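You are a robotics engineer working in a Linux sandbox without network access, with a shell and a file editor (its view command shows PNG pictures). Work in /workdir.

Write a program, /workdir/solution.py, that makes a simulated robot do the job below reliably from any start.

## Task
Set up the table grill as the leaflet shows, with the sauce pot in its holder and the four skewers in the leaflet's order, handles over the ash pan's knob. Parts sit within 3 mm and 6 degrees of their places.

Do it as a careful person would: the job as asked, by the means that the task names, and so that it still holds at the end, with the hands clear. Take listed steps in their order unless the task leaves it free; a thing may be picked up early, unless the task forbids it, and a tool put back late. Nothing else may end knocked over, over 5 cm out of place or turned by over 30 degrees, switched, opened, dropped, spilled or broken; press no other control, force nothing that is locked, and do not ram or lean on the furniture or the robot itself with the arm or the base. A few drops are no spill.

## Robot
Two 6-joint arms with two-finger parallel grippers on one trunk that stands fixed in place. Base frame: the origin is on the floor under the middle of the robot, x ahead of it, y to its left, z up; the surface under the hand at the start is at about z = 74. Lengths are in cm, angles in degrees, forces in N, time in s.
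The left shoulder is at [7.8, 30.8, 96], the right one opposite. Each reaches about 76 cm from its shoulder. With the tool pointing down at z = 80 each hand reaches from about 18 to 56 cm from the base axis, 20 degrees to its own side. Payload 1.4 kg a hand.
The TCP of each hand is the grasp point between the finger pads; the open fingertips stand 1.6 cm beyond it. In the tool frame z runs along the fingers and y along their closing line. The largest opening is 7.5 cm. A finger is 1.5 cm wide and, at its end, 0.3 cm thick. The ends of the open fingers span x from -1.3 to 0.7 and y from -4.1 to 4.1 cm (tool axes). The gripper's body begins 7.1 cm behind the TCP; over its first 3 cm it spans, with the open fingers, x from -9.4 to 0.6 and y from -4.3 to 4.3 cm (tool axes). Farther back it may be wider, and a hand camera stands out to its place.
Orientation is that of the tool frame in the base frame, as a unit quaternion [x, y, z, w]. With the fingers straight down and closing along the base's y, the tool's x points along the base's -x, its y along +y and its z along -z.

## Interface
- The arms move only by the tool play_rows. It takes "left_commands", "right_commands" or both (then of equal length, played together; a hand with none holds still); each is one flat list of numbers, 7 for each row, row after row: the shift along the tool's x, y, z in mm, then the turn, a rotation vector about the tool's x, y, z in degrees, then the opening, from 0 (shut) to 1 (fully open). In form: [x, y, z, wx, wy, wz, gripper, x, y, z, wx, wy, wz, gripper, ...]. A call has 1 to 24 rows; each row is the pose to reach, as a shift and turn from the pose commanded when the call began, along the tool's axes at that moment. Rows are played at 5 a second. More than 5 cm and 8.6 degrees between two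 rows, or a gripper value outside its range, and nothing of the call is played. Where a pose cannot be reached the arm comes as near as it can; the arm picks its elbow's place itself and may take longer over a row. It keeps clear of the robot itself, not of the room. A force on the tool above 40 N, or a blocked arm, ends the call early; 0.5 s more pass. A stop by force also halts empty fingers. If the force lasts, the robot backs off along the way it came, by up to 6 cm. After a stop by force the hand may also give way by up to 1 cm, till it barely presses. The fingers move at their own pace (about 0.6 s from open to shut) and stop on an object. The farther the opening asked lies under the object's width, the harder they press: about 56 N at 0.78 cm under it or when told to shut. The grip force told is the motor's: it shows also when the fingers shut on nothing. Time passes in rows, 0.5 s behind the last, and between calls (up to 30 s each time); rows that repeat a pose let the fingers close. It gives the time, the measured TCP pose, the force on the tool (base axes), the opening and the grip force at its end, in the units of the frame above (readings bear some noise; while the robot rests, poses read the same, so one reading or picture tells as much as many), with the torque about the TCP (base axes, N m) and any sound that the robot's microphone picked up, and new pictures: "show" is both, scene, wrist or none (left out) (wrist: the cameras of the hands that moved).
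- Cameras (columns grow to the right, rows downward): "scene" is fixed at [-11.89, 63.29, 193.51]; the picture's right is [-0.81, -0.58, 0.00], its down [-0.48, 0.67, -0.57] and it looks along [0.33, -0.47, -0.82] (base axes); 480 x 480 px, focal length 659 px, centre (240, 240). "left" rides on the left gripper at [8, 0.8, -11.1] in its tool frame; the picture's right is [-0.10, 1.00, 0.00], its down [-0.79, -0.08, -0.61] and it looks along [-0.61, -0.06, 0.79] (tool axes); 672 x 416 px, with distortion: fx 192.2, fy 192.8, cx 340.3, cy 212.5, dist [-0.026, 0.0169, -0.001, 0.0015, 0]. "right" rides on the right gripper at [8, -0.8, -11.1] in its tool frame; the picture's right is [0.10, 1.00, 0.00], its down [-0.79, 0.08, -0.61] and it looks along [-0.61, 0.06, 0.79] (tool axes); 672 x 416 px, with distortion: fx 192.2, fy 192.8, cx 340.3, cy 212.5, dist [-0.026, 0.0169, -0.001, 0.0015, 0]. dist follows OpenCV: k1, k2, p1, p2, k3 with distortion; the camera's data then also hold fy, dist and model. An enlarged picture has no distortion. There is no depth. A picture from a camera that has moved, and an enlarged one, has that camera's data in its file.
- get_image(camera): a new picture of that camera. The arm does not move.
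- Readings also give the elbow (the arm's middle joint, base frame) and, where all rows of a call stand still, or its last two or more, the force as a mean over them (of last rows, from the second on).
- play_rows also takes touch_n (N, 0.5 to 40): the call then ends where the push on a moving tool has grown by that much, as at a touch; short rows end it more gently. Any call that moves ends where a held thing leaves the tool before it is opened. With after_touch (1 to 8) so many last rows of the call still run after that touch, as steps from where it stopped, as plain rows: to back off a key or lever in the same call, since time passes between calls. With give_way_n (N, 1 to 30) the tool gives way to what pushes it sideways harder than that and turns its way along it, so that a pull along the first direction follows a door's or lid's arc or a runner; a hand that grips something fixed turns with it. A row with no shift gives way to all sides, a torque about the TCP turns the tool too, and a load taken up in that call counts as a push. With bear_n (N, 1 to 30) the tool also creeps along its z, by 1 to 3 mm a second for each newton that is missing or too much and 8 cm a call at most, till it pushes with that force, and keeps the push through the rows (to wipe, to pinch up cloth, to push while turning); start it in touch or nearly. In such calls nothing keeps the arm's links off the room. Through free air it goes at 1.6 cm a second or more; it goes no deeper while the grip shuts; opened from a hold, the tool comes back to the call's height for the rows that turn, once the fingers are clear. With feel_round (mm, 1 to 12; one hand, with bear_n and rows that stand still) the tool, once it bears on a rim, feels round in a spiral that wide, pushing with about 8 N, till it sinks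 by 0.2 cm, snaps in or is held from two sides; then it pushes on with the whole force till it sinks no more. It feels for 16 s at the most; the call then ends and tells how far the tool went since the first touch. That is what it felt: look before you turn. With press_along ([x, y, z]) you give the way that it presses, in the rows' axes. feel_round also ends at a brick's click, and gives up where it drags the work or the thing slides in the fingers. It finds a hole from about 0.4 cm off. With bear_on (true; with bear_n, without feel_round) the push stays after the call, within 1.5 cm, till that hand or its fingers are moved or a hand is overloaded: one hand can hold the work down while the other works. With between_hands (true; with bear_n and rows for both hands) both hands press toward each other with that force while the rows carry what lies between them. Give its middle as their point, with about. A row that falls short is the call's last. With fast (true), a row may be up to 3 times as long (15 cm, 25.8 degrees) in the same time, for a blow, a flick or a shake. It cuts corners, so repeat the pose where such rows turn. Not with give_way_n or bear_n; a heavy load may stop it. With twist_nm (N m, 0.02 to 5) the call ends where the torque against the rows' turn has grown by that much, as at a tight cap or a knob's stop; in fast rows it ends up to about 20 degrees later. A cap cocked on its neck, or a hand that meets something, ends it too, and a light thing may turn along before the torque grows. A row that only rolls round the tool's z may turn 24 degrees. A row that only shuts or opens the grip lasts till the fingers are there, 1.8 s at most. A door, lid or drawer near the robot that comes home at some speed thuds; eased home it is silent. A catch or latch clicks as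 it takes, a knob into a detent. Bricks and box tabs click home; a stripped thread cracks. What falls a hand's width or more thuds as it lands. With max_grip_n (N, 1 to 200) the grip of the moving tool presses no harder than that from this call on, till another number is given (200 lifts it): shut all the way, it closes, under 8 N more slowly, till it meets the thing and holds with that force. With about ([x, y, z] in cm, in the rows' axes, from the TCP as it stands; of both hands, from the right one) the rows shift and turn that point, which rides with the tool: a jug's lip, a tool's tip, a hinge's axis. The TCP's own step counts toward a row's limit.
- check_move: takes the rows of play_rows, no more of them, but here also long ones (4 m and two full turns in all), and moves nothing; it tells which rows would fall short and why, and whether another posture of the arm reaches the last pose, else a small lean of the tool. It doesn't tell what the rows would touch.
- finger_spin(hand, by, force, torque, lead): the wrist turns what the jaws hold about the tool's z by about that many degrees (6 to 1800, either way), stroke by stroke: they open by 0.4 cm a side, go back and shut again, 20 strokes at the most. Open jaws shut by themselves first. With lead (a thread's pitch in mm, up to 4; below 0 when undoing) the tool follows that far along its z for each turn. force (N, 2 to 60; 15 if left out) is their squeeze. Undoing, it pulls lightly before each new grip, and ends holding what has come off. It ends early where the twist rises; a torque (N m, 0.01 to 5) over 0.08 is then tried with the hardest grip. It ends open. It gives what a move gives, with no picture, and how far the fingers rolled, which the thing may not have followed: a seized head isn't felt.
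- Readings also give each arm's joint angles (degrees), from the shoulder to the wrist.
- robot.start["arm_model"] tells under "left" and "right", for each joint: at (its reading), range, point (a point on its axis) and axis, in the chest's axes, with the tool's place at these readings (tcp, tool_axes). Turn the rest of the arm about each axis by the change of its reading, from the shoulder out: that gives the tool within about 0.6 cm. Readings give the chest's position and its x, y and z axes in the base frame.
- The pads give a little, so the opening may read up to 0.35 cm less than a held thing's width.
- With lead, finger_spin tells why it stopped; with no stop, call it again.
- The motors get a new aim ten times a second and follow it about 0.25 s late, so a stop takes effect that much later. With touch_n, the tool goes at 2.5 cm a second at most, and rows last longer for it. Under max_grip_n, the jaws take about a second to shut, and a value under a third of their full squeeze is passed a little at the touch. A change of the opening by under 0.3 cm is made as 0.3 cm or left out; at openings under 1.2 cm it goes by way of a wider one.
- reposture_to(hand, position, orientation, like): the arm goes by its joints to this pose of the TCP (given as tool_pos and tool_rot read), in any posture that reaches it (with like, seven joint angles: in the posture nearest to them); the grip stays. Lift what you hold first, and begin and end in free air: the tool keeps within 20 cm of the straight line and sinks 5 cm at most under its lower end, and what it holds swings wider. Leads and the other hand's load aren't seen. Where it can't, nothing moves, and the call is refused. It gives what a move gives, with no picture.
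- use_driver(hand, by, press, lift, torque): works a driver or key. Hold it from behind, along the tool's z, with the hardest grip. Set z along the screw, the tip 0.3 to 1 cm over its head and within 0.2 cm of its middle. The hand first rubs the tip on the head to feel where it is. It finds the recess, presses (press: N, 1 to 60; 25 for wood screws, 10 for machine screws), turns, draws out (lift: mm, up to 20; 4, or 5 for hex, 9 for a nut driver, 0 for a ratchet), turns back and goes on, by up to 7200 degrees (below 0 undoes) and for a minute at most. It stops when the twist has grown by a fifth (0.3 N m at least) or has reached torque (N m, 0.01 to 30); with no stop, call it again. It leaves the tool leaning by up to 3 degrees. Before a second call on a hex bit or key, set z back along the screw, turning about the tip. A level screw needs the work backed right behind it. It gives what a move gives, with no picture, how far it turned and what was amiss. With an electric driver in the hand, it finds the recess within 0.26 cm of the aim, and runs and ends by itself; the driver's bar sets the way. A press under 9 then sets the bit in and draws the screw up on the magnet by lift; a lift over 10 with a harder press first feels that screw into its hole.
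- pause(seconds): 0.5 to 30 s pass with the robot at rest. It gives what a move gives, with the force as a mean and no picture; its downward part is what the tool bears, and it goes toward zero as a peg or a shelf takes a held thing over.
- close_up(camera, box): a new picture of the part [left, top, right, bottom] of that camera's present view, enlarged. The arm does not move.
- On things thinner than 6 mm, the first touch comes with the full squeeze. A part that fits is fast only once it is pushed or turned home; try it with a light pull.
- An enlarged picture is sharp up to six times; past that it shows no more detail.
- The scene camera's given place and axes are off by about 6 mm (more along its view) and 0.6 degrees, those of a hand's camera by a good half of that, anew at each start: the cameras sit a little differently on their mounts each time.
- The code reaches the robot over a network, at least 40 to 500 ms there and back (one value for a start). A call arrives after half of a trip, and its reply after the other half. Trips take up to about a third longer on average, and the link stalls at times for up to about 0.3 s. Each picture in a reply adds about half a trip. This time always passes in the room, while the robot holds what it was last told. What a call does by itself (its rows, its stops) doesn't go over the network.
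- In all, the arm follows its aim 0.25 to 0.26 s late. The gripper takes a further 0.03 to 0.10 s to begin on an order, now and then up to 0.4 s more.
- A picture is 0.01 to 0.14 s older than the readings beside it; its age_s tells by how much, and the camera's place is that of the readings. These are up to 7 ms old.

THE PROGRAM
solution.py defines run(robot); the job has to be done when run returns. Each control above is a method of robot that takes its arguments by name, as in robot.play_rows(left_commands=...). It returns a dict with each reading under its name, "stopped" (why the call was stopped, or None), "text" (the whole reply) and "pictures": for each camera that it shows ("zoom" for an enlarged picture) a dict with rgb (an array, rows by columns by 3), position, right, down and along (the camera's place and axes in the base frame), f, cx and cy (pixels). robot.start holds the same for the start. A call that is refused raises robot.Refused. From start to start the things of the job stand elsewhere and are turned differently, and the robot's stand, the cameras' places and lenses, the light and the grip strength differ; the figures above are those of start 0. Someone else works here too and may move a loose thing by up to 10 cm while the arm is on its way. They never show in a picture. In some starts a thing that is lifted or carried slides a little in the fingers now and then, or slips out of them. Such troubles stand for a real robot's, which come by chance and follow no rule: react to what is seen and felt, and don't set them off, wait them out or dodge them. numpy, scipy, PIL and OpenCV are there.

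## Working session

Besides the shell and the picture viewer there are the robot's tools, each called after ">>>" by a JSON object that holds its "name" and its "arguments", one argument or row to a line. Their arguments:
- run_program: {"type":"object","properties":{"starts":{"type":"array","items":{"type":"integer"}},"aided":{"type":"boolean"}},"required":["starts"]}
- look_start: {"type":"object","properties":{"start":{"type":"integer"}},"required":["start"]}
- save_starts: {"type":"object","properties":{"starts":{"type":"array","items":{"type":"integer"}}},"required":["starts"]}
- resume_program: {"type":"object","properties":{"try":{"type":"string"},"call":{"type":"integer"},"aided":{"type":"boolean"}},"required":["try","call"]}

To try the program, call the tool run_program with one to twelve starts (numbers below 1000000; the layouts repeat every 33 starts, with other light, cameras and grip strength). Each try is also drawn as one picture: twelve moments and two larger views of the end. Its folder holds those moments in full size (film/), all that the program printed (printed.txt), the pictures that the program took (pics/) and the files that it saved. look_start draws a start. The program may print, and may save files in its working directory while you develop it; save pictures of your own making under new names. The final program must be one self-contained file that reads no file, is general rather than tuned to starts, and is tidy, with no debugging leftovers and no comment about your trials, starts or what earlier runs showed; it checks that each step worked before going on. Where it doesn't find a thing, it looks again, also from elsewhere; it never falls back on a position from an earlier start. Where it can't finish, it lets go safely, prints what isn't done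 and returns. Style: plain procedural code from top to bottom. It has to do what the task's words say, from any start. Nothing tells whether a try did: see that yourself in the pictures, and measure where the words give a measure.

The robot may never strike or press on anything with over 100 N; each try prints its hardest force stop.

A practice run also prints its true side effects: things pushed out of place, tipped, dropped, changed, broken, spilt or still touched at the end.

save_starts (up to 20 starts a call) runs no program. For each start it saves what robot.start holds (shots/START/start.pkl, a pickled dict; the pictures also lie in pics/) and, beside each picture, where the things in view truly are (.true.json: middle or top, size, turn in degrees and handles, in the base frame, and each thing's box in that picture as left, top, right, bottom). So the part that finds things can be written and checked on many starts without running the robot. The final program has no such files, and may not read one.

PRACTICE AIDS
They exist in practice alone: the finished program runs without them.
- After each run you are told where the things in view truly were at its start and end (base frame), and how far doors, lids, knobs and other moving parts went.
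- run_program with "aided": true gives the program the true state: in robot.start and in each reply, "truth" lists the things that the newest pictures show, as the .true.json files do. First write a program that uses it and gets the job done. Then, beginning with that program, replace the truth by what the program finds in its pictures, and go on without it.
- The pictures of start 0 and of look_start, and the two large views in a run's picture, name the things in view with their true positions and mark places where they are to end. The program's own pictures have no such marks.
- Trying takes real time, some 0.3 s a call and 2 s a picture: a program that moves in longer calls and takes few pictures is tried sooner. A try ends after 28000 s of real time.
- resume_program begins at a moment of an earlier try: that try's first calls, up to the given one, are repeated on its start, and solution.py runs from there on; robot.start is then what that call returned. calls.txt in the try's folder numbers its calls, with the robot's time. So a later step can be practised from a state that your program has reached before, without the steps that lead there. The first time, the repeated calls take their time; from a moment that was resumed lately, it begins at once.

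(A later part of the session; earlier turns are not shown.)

```bash
cd /workdir; cat src/j_work.py
```

```text
# ---------------------------------------------------------------- taking things and letting them go

def goal(job, hand, base, T, rise=0.0):
    """The tool's pose that brings its load, or the empty tool, above the pose T on a base thing (None for the table)."""
    load = held_by(job, hand)
    return shift(0, 0, rise) @ (where(job, base) @ T if base else T) @ (inv(job.place[load]) if load else np.eye(4))


def home_in(job, hand, base, T, rise, within, tries=3):
    """Move to that goal, then look and correct. within and the result: the miss sideways and in height."""
    for _ in range(tries):
        if joint_room(joints_to(job, hand, goal(job, hand, base, T, rise))) < 0:
            raise RuntimeError(f"the {hand} arm does not reach far enough")
        reach(job, hand, goal(job, hand, base, T, rise), np.array(within) * 0.8, 3)
        target = goal(job, hand, base, T, rise)
        blocked = miss(job, hand, target)[1] > 0.7 and tool_pose(job, hand)[2, 3] > target[2, 3] - 0.2
        watch(job, hand, [name for name in (base, held_by(job, hand)) if name])
        left = miss(job, hand, goal(job, hand, base, T, rise))
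        TRACE('home', base, held_by(job, hand), rise, left)
        if np.all(left < within) or blocked:
            break
    return left


def watch(job, hand, focus):
    """Look, and make sure that the things in focus are where they should be."""
    job.unsure.update(name for name in focus if job.on[name] == "grill")
    seen = look(job, hand, focus)
    for name in focus:
        if name not in seen and job.on[name] != hand:
            if job.on[name] == "grill":
                lose(job, name)
            raise RuntimeError(f"the {name} is not seen where it was")


def close_on(job, hand, name, grasp):
    job.opening[hand], job.grasp[hand], job.attempt = grasp["opening"], grasp, (name, hand, grasp["number"])
    go(job, hand, goal(job, hand, name, grasp["pose"], 7))
    watch(job, hand, [name])
    home_in(job, hand, name, grasp["pose"], 3.6, (0.4, 0.7), 2)
    rise = max(TABLE + 0.6 - carry(goal(job, hand, name, grasp["pose"]), finger_points(grasp["opening"]))[:, 2].min(), 0)
    if home_in(job, hand, name, grasp["pose"], rise, (0.22, 0.35)).max() > 0.7:
        raise RuntimeError(f"the fingers do not get round the {name}")
    off = to_six(inv(tool_pose(job, hand)) @ where(job, name) @ grasp["pose"])
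    width = set_fingers(job, hand, 0, 18 if name == "pot" else 60)
    TRACE('closed', name, width, off)
    if not grasp["width"] - 0.5 < width < grasp["width"] + 0.35:
        set_fingers(job, hand, grasp["opening"])
        raise RuntimeError(f"the fingers did not get the {name}")
    put(job, name, hand, from_six(off * [1, 0, 1, 0, 1, 0]) @ inv(grasp["pose"]))
    job.handled.add(name)


def pick(job, hand, name, grasp):
    if job.on[name] != hand:
        close_on(job, hand, name, grasp)
        glide(job, hand, shift(0, 0, 3.5) @ tool_pose(job, hand), 0.25)


def let_go(job, hand, base, T):
    """Open the fingers, with the load at the pose T on a base thing, and draw the hand up."""
    name = held_by(job, hand)
    put(job, name, base, T)
    job.unsure.add(name)
    job.placings[name] += base == "grill"
    job.on_edge[name] = False
    set_fingers(job, hand, job.grasp[hand]["release"])
    glide(job, hand, shift(0, 0, 4.5) @ tool_pose(job, hand), 0.4)
    set_fingers(job, hand, 7.5)
    if name not in look(job, hand, [name, base] if base else [name]) and job.on[name] == base:
        lose(job, name)


def set_down(job, hand, spot):
    """Lower the load onto a spot of the table till the table holds the hand back, and let it go."""
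    go(job, hand, goal(job, hand, None, spot, 6))
    watch(job, hand, [held_by(job, hand)])
    home_in(job, hand, None, spot, 1.2, (0.7, 0.6), 2)
    for depth in (0.5, 1.1, 1.7):
        glide(job, hand, goal(job, hand, None, spot, -depth))
        TRACE('  down', depth, tool_pose(job, hand)[2, 3] - goal(job, hand, None, spot)[2, 3])
        if tool_pose(job, hand)[2, 3] > goal(job, hand, None, spot, 0.3 - depth)[2, 3]:
            break
    let_go(job, hand, None, spot)


# ---------------------------------------------------------------- the parts into their places

ENTRY = {"grate": 4.6, "pot": 0.9, **dict.fromkeys(RAILS, 2.25), **dict.fromkeys(FOODS, 1.8)}


def look_from_beside(job, hand, seat, rise):
    """Hold the load beside the grill, where it does not hide it, and look."""
    tools = np.array([goal(job, hand, "grill", shift(0, y, 0) @ seat, rise) for y in (-11, 11, -7, 7, 0)])
    cameras = carry(inv(where(job, "grill")), (tools @ job.mount[hand])[:, :3, 3])
    costs = np.minimum(reach_cost(job, hand, tools, 0), 20) + np.abs(cameras[:, 1]) / 8 + [0, 0, 2, 2, 5]
    go(job, hand, tools[np.argmin(costs + 50 * (headroom(job, hand, tools, 2.4) < 2))])
    watch(job, hand, ["grill", held_by(job, hand)])


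def put_home(job, hand, base, seat, roll=0):
    """Centre the load just over its seat and let it go. Returns whether it got there."""
    name = held_by(job, hand)
    rise, within = (0.8, 0.14) if name in FOODS else (0.35, 0.25 if name in RAILS else 0.14)
    if name != "pot" and home_in(job, hand, base, seat @ spin(1, roll), rise, (within, 0.3), 4).max() > 0.6:
        return False
    if name in FOODS:
        ease(job, hand, goal(job, hand, base, seat @ spin(1, roll), 0.3))
    elif name != "grate":
        glide(job, hand, goal(job, hand, base, seat, -0.15), 0.15)
    let_go(job, hand, base, seat)
    return True


def lower_into(job, hand, base, seat):
    """Bring the load down into its seat: over the opening, a little way in, and then home."""
    name = held_by(job, hand)
    if name == "grate":
        look_from_beside(job, hand, seat, ENTRY[name] + 3.5)
    else:
        go(job, hand, goal(job, hand, base, seat, ENTRY[name] + (6 if name in FOODS else 4)))
        watch(job, hand, [base, name])
    for _ in range(4):
        if miss(job, hand, goal(job, hand, base, seat))[0] > 0.7:
            reach(job, hand, goal(job, hand, base, seat, ENTRY[name] + 3.2), (0.4, 0.6), 2)
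        if home_in(job, hand, base, seat, ENTRY[name] + 1.0, (0.2, 0.5))[0] > 0.7:
            continue
        entered = name in FOODS or home_in(job, hand, base, seat, max(ENTRY[name] - 1.0, 0), (0.5, 0.55), 1)[1] < 0.55
        if entered and put_home(job, hand, base, seat):
            return
    raise RuntimeError(f"the {name} does not go into its place")


def straighten(job, name):
    """Grasp a part that is nearly in its place and set it right there; a blade on its edge is rolled so that it falls flat."""
    seat, rolls = nearest_seat(job, name), (-40, 40) if job.on_edge.get(name) else (0,)
    there = grasp_costs(job, name, np.array([where(job, "grill") @ seat @ spin(1, a) for a in rolls]), surroundings(standing(job, [name])))
    cost, hand, k, roll = cheapest(lifting_costs(job, name)[..., None] + there)
    if not np.isfinite(cost):
        raise RuntimeError(f"the {name} cannot be grasped")
    close_on(job, hand, name, GRASPS[name][k])
    if name in FOODS:
        glide(job, hand, shift(0, 0, 1.0) @ tool_pose(job, hand), 0.15)
    if not put_home(job, hand, "grill", seat, rolls[roll]):
        raise RuntimeError(f"the {name} does not go into its place")


def rack_costs(job, name):
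    """The rack of a rail or skewer, its free seats, and the cost of each hand's each grasp for setting the part in each."""
    rack = "rail stand" if name in RAILS else "skewer rest"
    seats = np.array(seats_on(job, name, rack))
    return rack, seats, grasp_costs(job, name, where(job, rack) @ seats, surroundings(standing(job, [name])), "release")


def put_away(job, hand):
    """Set the hand's load down in a safe place: in its rack if it has one, or else on the table."""
    name = held_by(job, hand)
    if name in (*RAILS, *FOODS):
        rack, seats, costs = rack_costs(job, name)
        costs = costs[list(SIDE).index(hand), job.grasp[hand]["number"]]
        if np.isfinite(costs.min()) or name in RAILS:
            return lower_into(job, hand, rack, seats[costs.argmin()])
    cost, _, _, spot = parking(job, name, np.zeros(job.setbacks[name].shape + (1,)))
    if not np.isfinite(cost):
        job.place[name] = inv(job.grasp[hand]["pose"])
        raise RuntimeError(f"there is no room to set the {name} down")
    return set_down(job, hand, spot)


def take_off(job, name):
    """Take a skewer off the grill again."""
    cost, hand, k = cheapest(lifting_costs(job, name) + np.minimum(rack_costs(job, name)[2].min(2), 10))
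    if not np.isfinite(cost):
        raise RuntimeError(f"the {name} cannot be grasped")
    job.settled.discard(name)
    pick(job, hand, name, GRASPS[name][k])
    put_away(job, hand)


def slide_in_pan(job, hand, seat):
    """Feed the ash pan into its slot till it lies there by itself; where its edge catches, try a little higher or lower."""
    before = shift(0, -PAN_START, 0) @ seat
    go(job, hand, goal(job, hand, "grill", before, 10))
    watch(job, hand, ["grill", "ash pan"])
    home_in(job, hand, "grill", before, 2.5, (0.7, 0.9), 2)
    for rise in (0.4, 0.65, 0.15, 0.5):
        home_in(job, hand, "grill", before, rise, (0.3, 0.2), 4)
        if all(home_in(job, hand, "grill", shift(0, -out, 0) @ seat, rise, (0.5, 0.45), 2)[0] < 0.7 for out in (10.8, PAN_STOP)):
            glide(job, hand, goal(job, hand, "grill", shift(0, -PAN_STOP, 0) @ seat, -0.1))
            return let_go(job, hand, "grill", shift(0, -PAN_STOP, 0) @ seat)
        glide(job, hand, goal(job, hand, "grill", shift(0, -0.8, 0) @ before, 0.4))
        watch(job, hand, ["grill", "ash pan"])
    raise RuntimeError("the ash pan does not go into its slot")


def pan_push(job):
    """The best way to push the ash pan's knob: the hand, and the tool's poses on the grill before and after the push."""
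    knob = carry(job.place["ash pan"], (0, -3.28, 1.5))
    lead, grill, grids = shift(0, min(knob[1], -9.8) + 8.3, min(knob[2] - 2.9, 0)), where(job, "grill"), surroundings(standing(job, ["ash pan"]))
    kinds = list(itertools.product((0, 15, 30), (0, 180), (0, 12, 24, 35)))
    pushes = np.array([shift(0, -10.25 if lean == 0 else -10.05, 2.55) @ spin(0, lean) @ pinch((0, 0, 1.55), heading, tilt) for lean, heading, tilt in kinds])
    costs = [sum(reach_cost(job, hand, tools) + crowding(grids, tools, 0) for tools in (grill @ lead @ pushes, grill @ pushes))
             + [lean / 10 + tilt / 40 for lean, _, tilt in kinds] for hand in SIDE]
    cost, hand, k = cheapest(np.array(costs))
    if not np.isfinite(cost):
        raise RuntimeError("the ash pan's knob is out of reach")
    return hand, lead @ pushes[k], pushes[k]


def push_pan(job):
    """Push the ash pan home by its knob, with the fingers shut."""
    hand, before, after = pan_push(job)
    job.opening[hand], job.placings["ash pan"] = 0, job.placings["ash pan"] + 1
    go(job, hand, goal(job, hand, "grill", before, 6))
    watch(job, hand, ["grill", "ash pan"])
    home_in(job, hand, "grill", before, 0, (0.5, 0.35), 2)
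    for beyond in (0.5, 1.1, 1.8):
        glide(job, hand, goal(job, hand, "grill", shift(0, beyond, 0) @ after), 0.25)
        lag = (inv(where(job, "grill")) @ tool_pose(job, hand))[1, 3] - after[1, 3]
        job.place["ash pan"] = shift(0, -6.5 + min(lag, 0), 1.4)
        job.unsure.add("ash pan")
        seen = look(job, hand, ["grill", "ash pan"])
        TRACE('push', beyond, lag, to_six(job.place["ash pan"]))
        if "ash pan" in seen and job.place["ash pan"][1, 3] > -6.62:
            break
    glide(job, hand, goal(job, hand, "grill", shift(0, -1.5, 0) @ after))
    if "ash pan" not in seen:
        lose(job, "ash pan")


def misplacement(job, name):
    """How far a part on the grill is from its nearest seat: along the grill's axes in cm, and in degrees."""
    T, seat, middle = job.place[name], nearest_seat(job, name), SHAPES[name]["middle"] * (name not in FOODS)
    return np.r_[carry(T, middle) - carry(seat, middle), gap(seat, T)[1]]


def seated(job, name, allowance=0.0):
    """Whether a part is in its place. The limit grows with each placing, so that doubts about a part do not hold up the rest."""
    if job.on.get(name) != "grill" or name in job.lost or job.on_edge.get(name):
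        return False
    x, y, z, angle = misplacement(job, name)
    limit = allowance + 0.03 * job.placings[name] + (0.13 if name == "ash pan" else 0.17 if name in ("grate", *FOODS) else 0.21)
    return (np.hypot(x * (name != "ash pan"), y) < limit and abs(z) < limit + 0.06
            and angle < (2.5 if name in RAILS else 4.0) + job.placings[name] + 10 * allowance)


# ---------------------------------------------------------------- dragging the grill, and a grate that lies too far away

def level_grill(job, hand):
    """The pinched grill stays flat while the fingers swing on its wall. Enter that, and return their swing in degrees."""
    true, known, first = (np.degrees(np.arctan2(up[0], -up[2])) for up in
                          (tool_pose(job, hand)[2], job.place["grill"][:, 2], job.grasp[hand]["pose"][2]))
    job.place["grill"] = spin(1, known - true) @ job.place["grill"]
    return first - true


def drag_grill(job, way):
    """Pull the grill by a wall along as much of its way as one grasp allows. The command leads by what the soft arm lags."""
    total = np.cumsum(grasp_costs(job, "grill", way, surroundings(standing(job, ["grill"]))) + job.setbacks["grill"][..., None], 2)
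    steps = np.isfinite(total).sum(2)
    mean = np.take_along_axis(total, np.maximum(steps - 1, 0)[..., None], 2)[..., 0] / np.maximum(steps, 1)
    _, hand, k = cheapest(np.where(steps > 1, mean + 0.5 * (len(way) - steps) + 2 * (steps < len(way)), np.inf))
    count = steps[list(SIDE).index(hand), k]
    if count < 2:
        raise RuntimeError("the grill is out of reach")
    close_on(job, hand, "grill", GRASPS["grill"][k])
    for n, T in enumerate([*way[1:count], *[way[count - 1]] * 4]):
        swing, reading = level_grill(job, hand), read_pose(job.reply, hand)
        if n >= count - 1 and np.all(np.array(gap(T, resting(where(job, "grill")))) < (0.8, 3)):
            break
        target = T @ inv(resting(where(job, "grill"))) @ tool_pose(job, hand) @ spin(1, 0.7 * swing)
        step = aim_for(job, hand, target) @ inv(reading)
        if gap(job.aim[hand], reading)[0] > 7:
            break
        glide_to_aim(job, hand, step @ job.aim[hand], 0.5)
        level_grill(job, hand)
        if n % 3 == 2:
            look(job, hand, ["grill"])
        TRACE('drag', n, to_six(inv(T) @ where(job, "grill")), 'lag', to_six(inv(job.aim[hand]) @ read_pose(job.reply, hand)), swing, job.reply[hand + "_force"])
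    glide_to_aim(job, hand, read_pose(job.reply, hand), 0.5)
    level_grill(job, hand)
    look(job, hand, ["grill"])
    let_go(job, hand, None, resting(where(job, "grill")))
    moved, left = (np.dot(gap(T, where(job, "grill")), (1, 0.25)) for T in way[[0, -1]])
    if moved < 1.2 and left > 2:
        raise RuntimeError("the grill does not move")


def ready_grill(job, due):
    """Bring the grill toward where its slot is free and all its places are within reach. Returns whether that was needed."""
    plan = grill_plan(job) or plan_aside(job)
    if plan is None:
        job.lost.add(due)
        raise RuntimeError("there is no room to work at the grill")
    way, moves = plan
    job.chores += len(way) > 1 or len(moves) > 0
    TRACE('plan', len(way), to_six(way[-1]), [m[:2] for m in moves])
    for name, hand, grasp, spot in moves:
        pick(job, hand, name, grasp)
        set_down(job, hand, spot)
    rest = way
    for _ in range(2):
        if len(rest) > 1:
            drag_grill(job, rest)
            here = where(job, "grill")
            apart = np.array([np.dot(gap(here, T), (1, 0.25)) for T in way])
            rest = np.array([here, *way[min(apart.argmin() + 1, len(way) - 1):]]) if apart[-1] > 2 else []
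    return len(way) > 1 or len(moves) > 0


def grate_pull(job):
    """The best way to draw the grate nearer: the hand, its pose with a fingertip on the table between two bars, and the pull."""
    here, others = where(job, "grate"), standing(job, ["grate"])
    clear, grids, best = distances(relief(others) > TABLE + 0.1), surroundings(others), (np.inf,)
    gaps = carry(here, [(1.805 * k, y, 0) for k in range(-5, 6) for y in (-3.6, 3.6)])
    leans = [(30, 0), (38, 0), (45, 0), (50, -45), (50, 45)]
    for hand in SIDE:
        hooks = np.array([aimed(hand, p, tilt, roll) for tilt, roll in leans for p in gaps])
        tips = spread_out(hooks, finger_points(0))
        arms = np.tile(gaps, (len(leans), 1)) - here[:3, 3]
        hooks[:, :3, 3] += here[:3, 3] + arms - tips[np.arange(len(tips)), tips[..., 2].argmin(1)]
        hooking = reach_cost(job, hand, hooks, 3) + crowding(grids, shift(0, 0, 0.3) @ hooks, 0) + np.repeat([0, 0.1, 0.5, 2, 2], len(gaps))
        for heading in np.arange(120, 241, 10) if np.isfinite(hooking).any() else ():
            toward = spin(2, heading)[:3, 0]
            way = np.array([shift(*toward * d) @ here for d in np.arange(2, 15.0, 2)])
            room = np.minimum.accumulate(under(clear, spread_out(way, footprint("grate"))).min(1))
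            lifting = np.minimum(grasp_costs(job, "grate", way, grids).min((0, 1)), np.hypot(way[:, 0, 3] - 6, np.abs(way[:, 1, 3]) - 30) / 4)
            costs = np.where(room > 1, lifting + np.maximum(5 - room, 0) / 2 + np.arange(len(room)) / 12, np.inf)
            pull = way[costs.argmin(), :3, 3] - here[:3, 3]
            ends = shift(*pull + 0.3 * UP) @ hooks
            total = (costs.min() + hooking + reach_cost(job, hand, ends, 3) + crowding(grids, ends, 0)
                     + np.abs(np.cross(arms, toward)[:, 2]) / 2 - arms @ toward / 10)
            best = min(best, (total.min(), hand, hooks[total.argmin()], pull), key=lambda option: option[0])
    if len(best) == 1:
        raise RuntimeError("the grate is out of reach")
    TRACE('pull', best[0], best[1], to_six(inv(here) @ best[2]), best[3])
    return best[1:]


def draw_grate(job):
    """Draw the grate nearer with the tips of the shut fingers between its bars."""
    hand, hook, pull = grate_pull(job)
    hook, job.opening[hand] = inv(where(job, "grate")) @ hook, 0
    go(job, hand, goal(job, hand, "grate", hook, 5))
    watch(job, hand, ["grate"])
    home_in(job, hand, "grate", hook, 1.5, (0.45, 0.4), 2)
    start = goal(job, hand, "grate", hook)
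    glide(job, hand, shift(0, 0, -0.4) @ start)
    step = -1.4 * UP
    for _ in range(4):
        play(job, hand, between(job.aim[hand], shift(*step) @ job.aim[hand], 0.5, 3))
        step = unit(pull) * ((start[:3, 3] + pull - tool_pose(job, hand)[:3, 3]) @ unit(pull) + 1)
        if step @ unit(pull) < 0.7:
            break
    glide_to_aim(job, hand, read_pose(job.reply, hand), 0.5)
    glide(job, hand, shift(0, 0, 6) @ tool_pose(job, hand), 0.5)
    job.place["grate"] = shift(*pull) @ where(job, "grate")
    lose(job, "grate")
```

```bash
cd /workdir; cat src/z_run.py; cat runs/033_start130/printed.txt | head -150
```

```text
# ---------------------------------------------------------------- the job, step by step

MOST_STEPS, MOST_SETBACKS = 70, 12


def new_job(robot):
    start = robot.start
    job = SimpleNamespace(robot=robot, reply=start, on={}, place={}, lost=set(), unsure=set(), handled=set(), grasp={}, wood={}, on_edge={},
                          last_seen_at={}, views=[], travelled=set(SIDE), attempt=None, order=None, table=None, chores=0, settled=set(), checked=set())
    job.placings = dict.fromkeys(THINGS, 0)
    job.setbacks = {name: np.zeros((2, len(grasps))) for name, grasps in GRASPS.items()}
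    job.aim = {hand: read_pose(start, hand) for hand in SIDE}
    job.opening = {hand: 7.5 for hand in SIDE}
    job.error = {hand: np.zeros(12) for hand in SIDE}
    job.doubt = {hand: np.diag(ERROR_AT_FIRST ** 2) for hand in SIDE}
    start = {**start, "pictures": start.get("pictures") if start["t"] < 1 else {h: robot.get_image(camera=h)["pictures"][h] for h in SIDE}}  # TRACE
    job.mount = {hand: inv(job.aim[hand]) @ given_pose(start["pictures"][hand]) for hand in SIDE}
    job.lens = {hand: {"f": shot["f"], "centre": np.array([shot["cx"], shot["cy"]]), "size": np.array(shot["rgb"].shape[1::-1])}
                for hand, shot in start["pictures"].items()}
    TRACE_START(job)
    return job


def find_all(job):
    """Find every thing, the part of the table that they surely have under them, and the skewers' order."""
    for sideways in (26, 14, 36):
        job.views = job.views or survey(job, sideways)
    if not job.views:
        raise RuntimeError("the grill is not to be found")
    for name in THINGS:
        if name not in job.place:
            search(job, name)
    corners = np.vstack([carry(where(job, name), SHAPES[name]["corners"]) for name in job.place if name not in ("leaflet", *FOODS)])
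    job.table = corners[:, 0].min() - 2, corners[:, 0].max(), corners[:, 1].min() - 2, corners[:, 1].max() + 2
    job.order = read_order(job, job.views)
    job.views = []  # TRACE


def bring(job, name):
    """Take a part one step further toward its place."""
    for hand in SIDE:
        if held_by(job, hand) not in (None, name):
            return put_away(job, hand)
    for food in FOODS[::-1]:
        if job.on[food] == "grill" and name in RAILS:
            return take_off(job, food)
    if name == "ash pan" and job.on[name] == "grill":
        return push_pan(job)
    if job.on[name] == "grill" and np.all(np.abs(misplacement(job, name)) < (0.8, 0.8, 0.5, 20)) and (job.placings[name] % 3 or job.on_edge.get(name)):
        return straighten(job, name)
    if name == "ash pan" and job.on[name] is None and ready_grill(job, name):
        return None
    cost, hand, grasp, seat, spot = route(job, name)
    TRACE('bring', name, cost, hand, grasp["number"], spot is None)
    if np.isfinite(cost):
        pick(job, hand, name, grasp)
        if seat is None:
            return set_down(job, hand, spot)
        return slide_in_pan(job, hand, seat) if name == "ash pan" else lower_into(job, hand, "grill", seat)
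    far = name == "grate" and job.on[name] is None and not np.isfinite(lifting_costs(job, name, ["grill"]).min())
    if job.on[name] is None and not far and ready_grill(job, name):
        return None
    if name == "grate" and job.on[name] is None:
        return draw_grate(job)
    if job.on[name] not in ("grill", *SIDE):
        job.lost.update(with_load(job, job.on[name] or name))
    raise RuntimeError(f"the {name} cannot be brought to its place")


def inspect(job):
    """Look over the grill, so that a part that was disturbed after its placing is noticed and done again."""
    covered = ["grate"] + list(RAILS) * (FOODS[0] in job.settled)
    parts = doubted = [name for name in PARTS if name in job.settled and name not in covered]
    job.unsure.update(doubted)
    for turn in range(3):
        hand, T = viewpoint(job, carry(where(job, "grill"), (0, -3, 9)), turn)
        go(job, hand, T)
        seen = look(job, hand, ["grill", *doubted])
        doubted = [name for name in doubted if name not in seen]
        if set(doubted) <= {"ash pan"}:
            break
    for name in set(doubted) - {"ash pan"}:
        lose(job, name)
    job.settled -= {name for name in parts if not seated(job, name, 0.06)}
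    TRACE('inspected', *[f'{name[:5]} {misplacement(job, name)}' for name in PARTS if job.on[name] == "grill"])


def next_step(job):
    """Do the next thing that the job needs. Returns whether there was one."""
    if job.order is None:
        find_all(job)
    job.settled -= job.lost - set(with_load(job, "grill")) | {name for name in RAILS if not seated(job, name, 0.2) and "grill" not in job.lost}
    name = next((name for name in PARTS if name not in job.settled), None)
    TRACE_STATE(job, name)
    needed = ("grill", *RACKS, *PARTS) if name == "ash pan" else ("grill", job.on.get(name), name)
    lost = [thing for thing in needed if thing in job.lost]
    if lost:
        search(job, lost[0])
    elif name in (FOODS[0], None) and name not in job.checked:
        inspect(job)
        job.checked.add(name)
    elif name and seated(job, name):
        job.settled.add(name)
    elif name:
        job.checked.discard(None)
        bring(job, name)
        TRACE('done', name, misplacement(job, name) if job.on[name] == "grill" else None)
    else:
        return False
    return True


def recover(job):
    """After a setback: mark the grasp that was tried, let the grill go, draw both hands up and put a troublesome load down."""
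    if job.attempt:
        name, hand, number = job.attempt
        job.setbacks[name][list(SIDE).index(hand), number] += 2
    for name in set(PARTS) - job.settled:
        job.placings[name] += job.on.get(name) == "grill"
    for hand in SIDE:
        if held_by(job, hand) == "grill":
            let_go(job, hand, None, resting(where(job, "grill")))
        if tool_pose(job, hand)[2, 3] < TABLE + 20:
            glide(job, hand, shift(0, 0, 5) @ tool_pose(job, hand), 0.4)
        if held_by(job, hand) and not job.attempt:
            put_away(job, hand)


def clear_hand(job, hand):
    """Leave a hand empty and out of the way; a load that finds no better place is lowered till it rests on something."""
    if held_by(job, hand) and not tried(job, put_away, hand) and held_by(job, hand):
        tried(job, play, hand, between(job.aim[hand], shift(0, 0, TABLE + 1 - job.aim[hand][2, 3]) @ job.aim[hand], 0.5, 5), touch_n=8)
        if held_by(job, hand):
            lose(job, held_by(job, hand))
        set_fingers(job, hand, 5.5)
    stand_by(job, hand)


def tried(job, action, *arguments, **options):
    """Run an action and tell whether it went through; a setback is printed."""
    try:
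        action(job, *arguments, **options)
    except (RuntimeError, job.robot.Refused) as setback:
        print("Setback:", setback)
        TRACE('TROUBLE', setback)
        return False
    return True


def work(job):
    while job.steps_left > 0:
        job.attempt, job.steps_left = None, job.steps_left - 1
        if not next_step(job):
            return


def run(robot):
    job = new_job(robot)
    job.steps_left = MOST_STEPS
    TRACE_RESUME(job)
    for _ in range(MOST_SETBACKS):
        if tried(job, work):
            break
        tried(job, recover)
    for hand in sorted(SIDE, key=lambda hand: held_by(job, hand) is None):
        tried(job, clear_hand, hand)
    undone = [name for name in PARTS if name not in job.settled]
    print("Not in place: " + ", ".join(undone) if undone else "The grill is set up.")

Setback: the grate does not go into its place
Setback: the grate does not go into its place
Setback: there is no room to set the grate down
The grill is set up.
```

```bash
cd /workdir; cat dev/tr.sh; ls runs/033_start130 | head -30; cd dev; ./tr.sh 33 130 | grep -n -i -E "grate|state|TROUBLE" | head -120
```

```text
#!/bin/bash
# tr.sh RUN START [from to]: compact trace;  with a 5th arg: full
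f=/workdir/runs/$(printf %03d $1)_start$2/trace.txt
awk -v a=${3:-0} -v b=${4:-99999} '{c=substr($1,2)+0; if(c>=a&&c<=b)print}' $f | if [ -n "$5" ]; then grep -v "  reach" | cut -c1-${W:-230}; else grep -E "STATE|bring|done|TROUBLE|closed|SOUND|TEXT|plan|SLID|pull|inspected" | cut -c1-170; fi
calls.txt
film
film.png
look1.pkl
look10.pkl
look100.pkl
look101.pkl
look102.pkl
look103.pkl
look104.pkl
look105.pkl
look106.pkl
look107.pkl
look108.pkl
look109.pkl
look11.pkl
look110.pkl
look111.pkl
look112.pkl
look113.pkl
look114.pkl
look115.pkl
look116.pkl
look117.pkl
look118.pkl
look119.pkl
look12.pkl
look120.pkl
look121.pkl
look122.pkl
1:[25 58 170] STATE ash pan
7:[126 346 474] STATE ash pan
12:[177 472 593] STATE ash pan
14:[198 529 635] STATE ash pan
15:[198 529 635] STATE grate
16:[198 529 636] bring grate inf left 0 True
18:[218 594 683] done grate None
19:[218 594 683] STATE grate
20:[224 605 694] STATE grate
21:[224 605 694] bring grate 1.89 left 5 True
22:[240 645 726] closed grate 0.78 [-0.07 -0.16 -0.12  0.09 -0.22  0.03]
23:[271 722 808] done grate [0.24 0.03 0.08 0.42]
24:[271 722 808] STATE grate
25:[290 769 847] closed grate 0.78 [-0.01  0.06  0.15 -0.2  -0.05 -0.28]
26:[319 822 923] done grate [ 0.14 -0.24  0.11  0.18]
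27:[319 822 923] STATE grate
28:[333 847 946] closed grate 0.78 [-0.15  0.03  0.11 -0.11 -0.24  0.07]
29:[364 908 1024] done grate [ 0.31 -0.    0.04  0.36]
30:[364 908 1024] STATE grate
31:[364 908 1024] bring grate 0.00 right 1 True
32:[379 937 1050] closed grate 0.78 [-0.01  0.19 -0.21 -0.27  0.05 -0.11]
33:[428 1035 1187] TROUBLE the grate does not go into its place
34:[430 1044 1195] STATE grate
35:[430 1044 1195] bring grate 2.00 right 1 True
36:[480 1137 1324] TROUBLE the grate does not go into its place
37:[482 1146 1333] TROUBLE there is no room to set the grate down
38:[482 1146 1333] STATE grate
39:[482 1146 1333] bring grate 2.00 right 1 True
40:[487 1156 1349]   SLID grate [0.6  0.72 0.52 0.48] [-0.01 -0.   -0.34  0.05  2.4  -0.13]
41:[531 1238 1455] done grate [ 0.1   0.11 -0.02  0.25]
42:[531 1238 1455] STATE grate
43:[531 1238 1455] STATE first rail
47:[575 1349 1574] STATE first rail
48:[575 1349 1574] STATE second rail
53:[618 1444 1673] STATE second rail
54:[618 1444 1673] STATE pot
58:[659 1541 1764] STATE pot
59:[659 1541 1764] STATE sausage
60:[665 1556 1775] inspected ash p [-0.01 -0.04  0.01  0.04] grate [-0.3   0.1   0.02  0.16] first [-0.03  0.04  0.09  0.19] secon [-0.   -0.02 -0.01  0.38] pot [0.03 0.08 0
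61:[665 1556 1775] STATE sausage
65:[712 1664 1868] STATE sausage
66:[712 1664 1868] STATE maize
70:[750 1746 1943] STATE maize
71:[750 1746 1943] STATE pepper
75:[791 1840 2031] STATE pepper
76:[791 1840 2031] STATE cheese
80:[831 1928 2107] STATE cheese
81:[831 1928 2107] STATE None
82:[836 1938 2115] inspected ash p [ 0.   -0.02  0.01  0.12] grate [-0.38  0.11  0.08  0.06] first [-0.05  0.04  0.07  0.16] secon [-0.02 -0.03  0.02  0.27] pot [0.01 0.14 0
83:[836 1938 2115] STATE None
```

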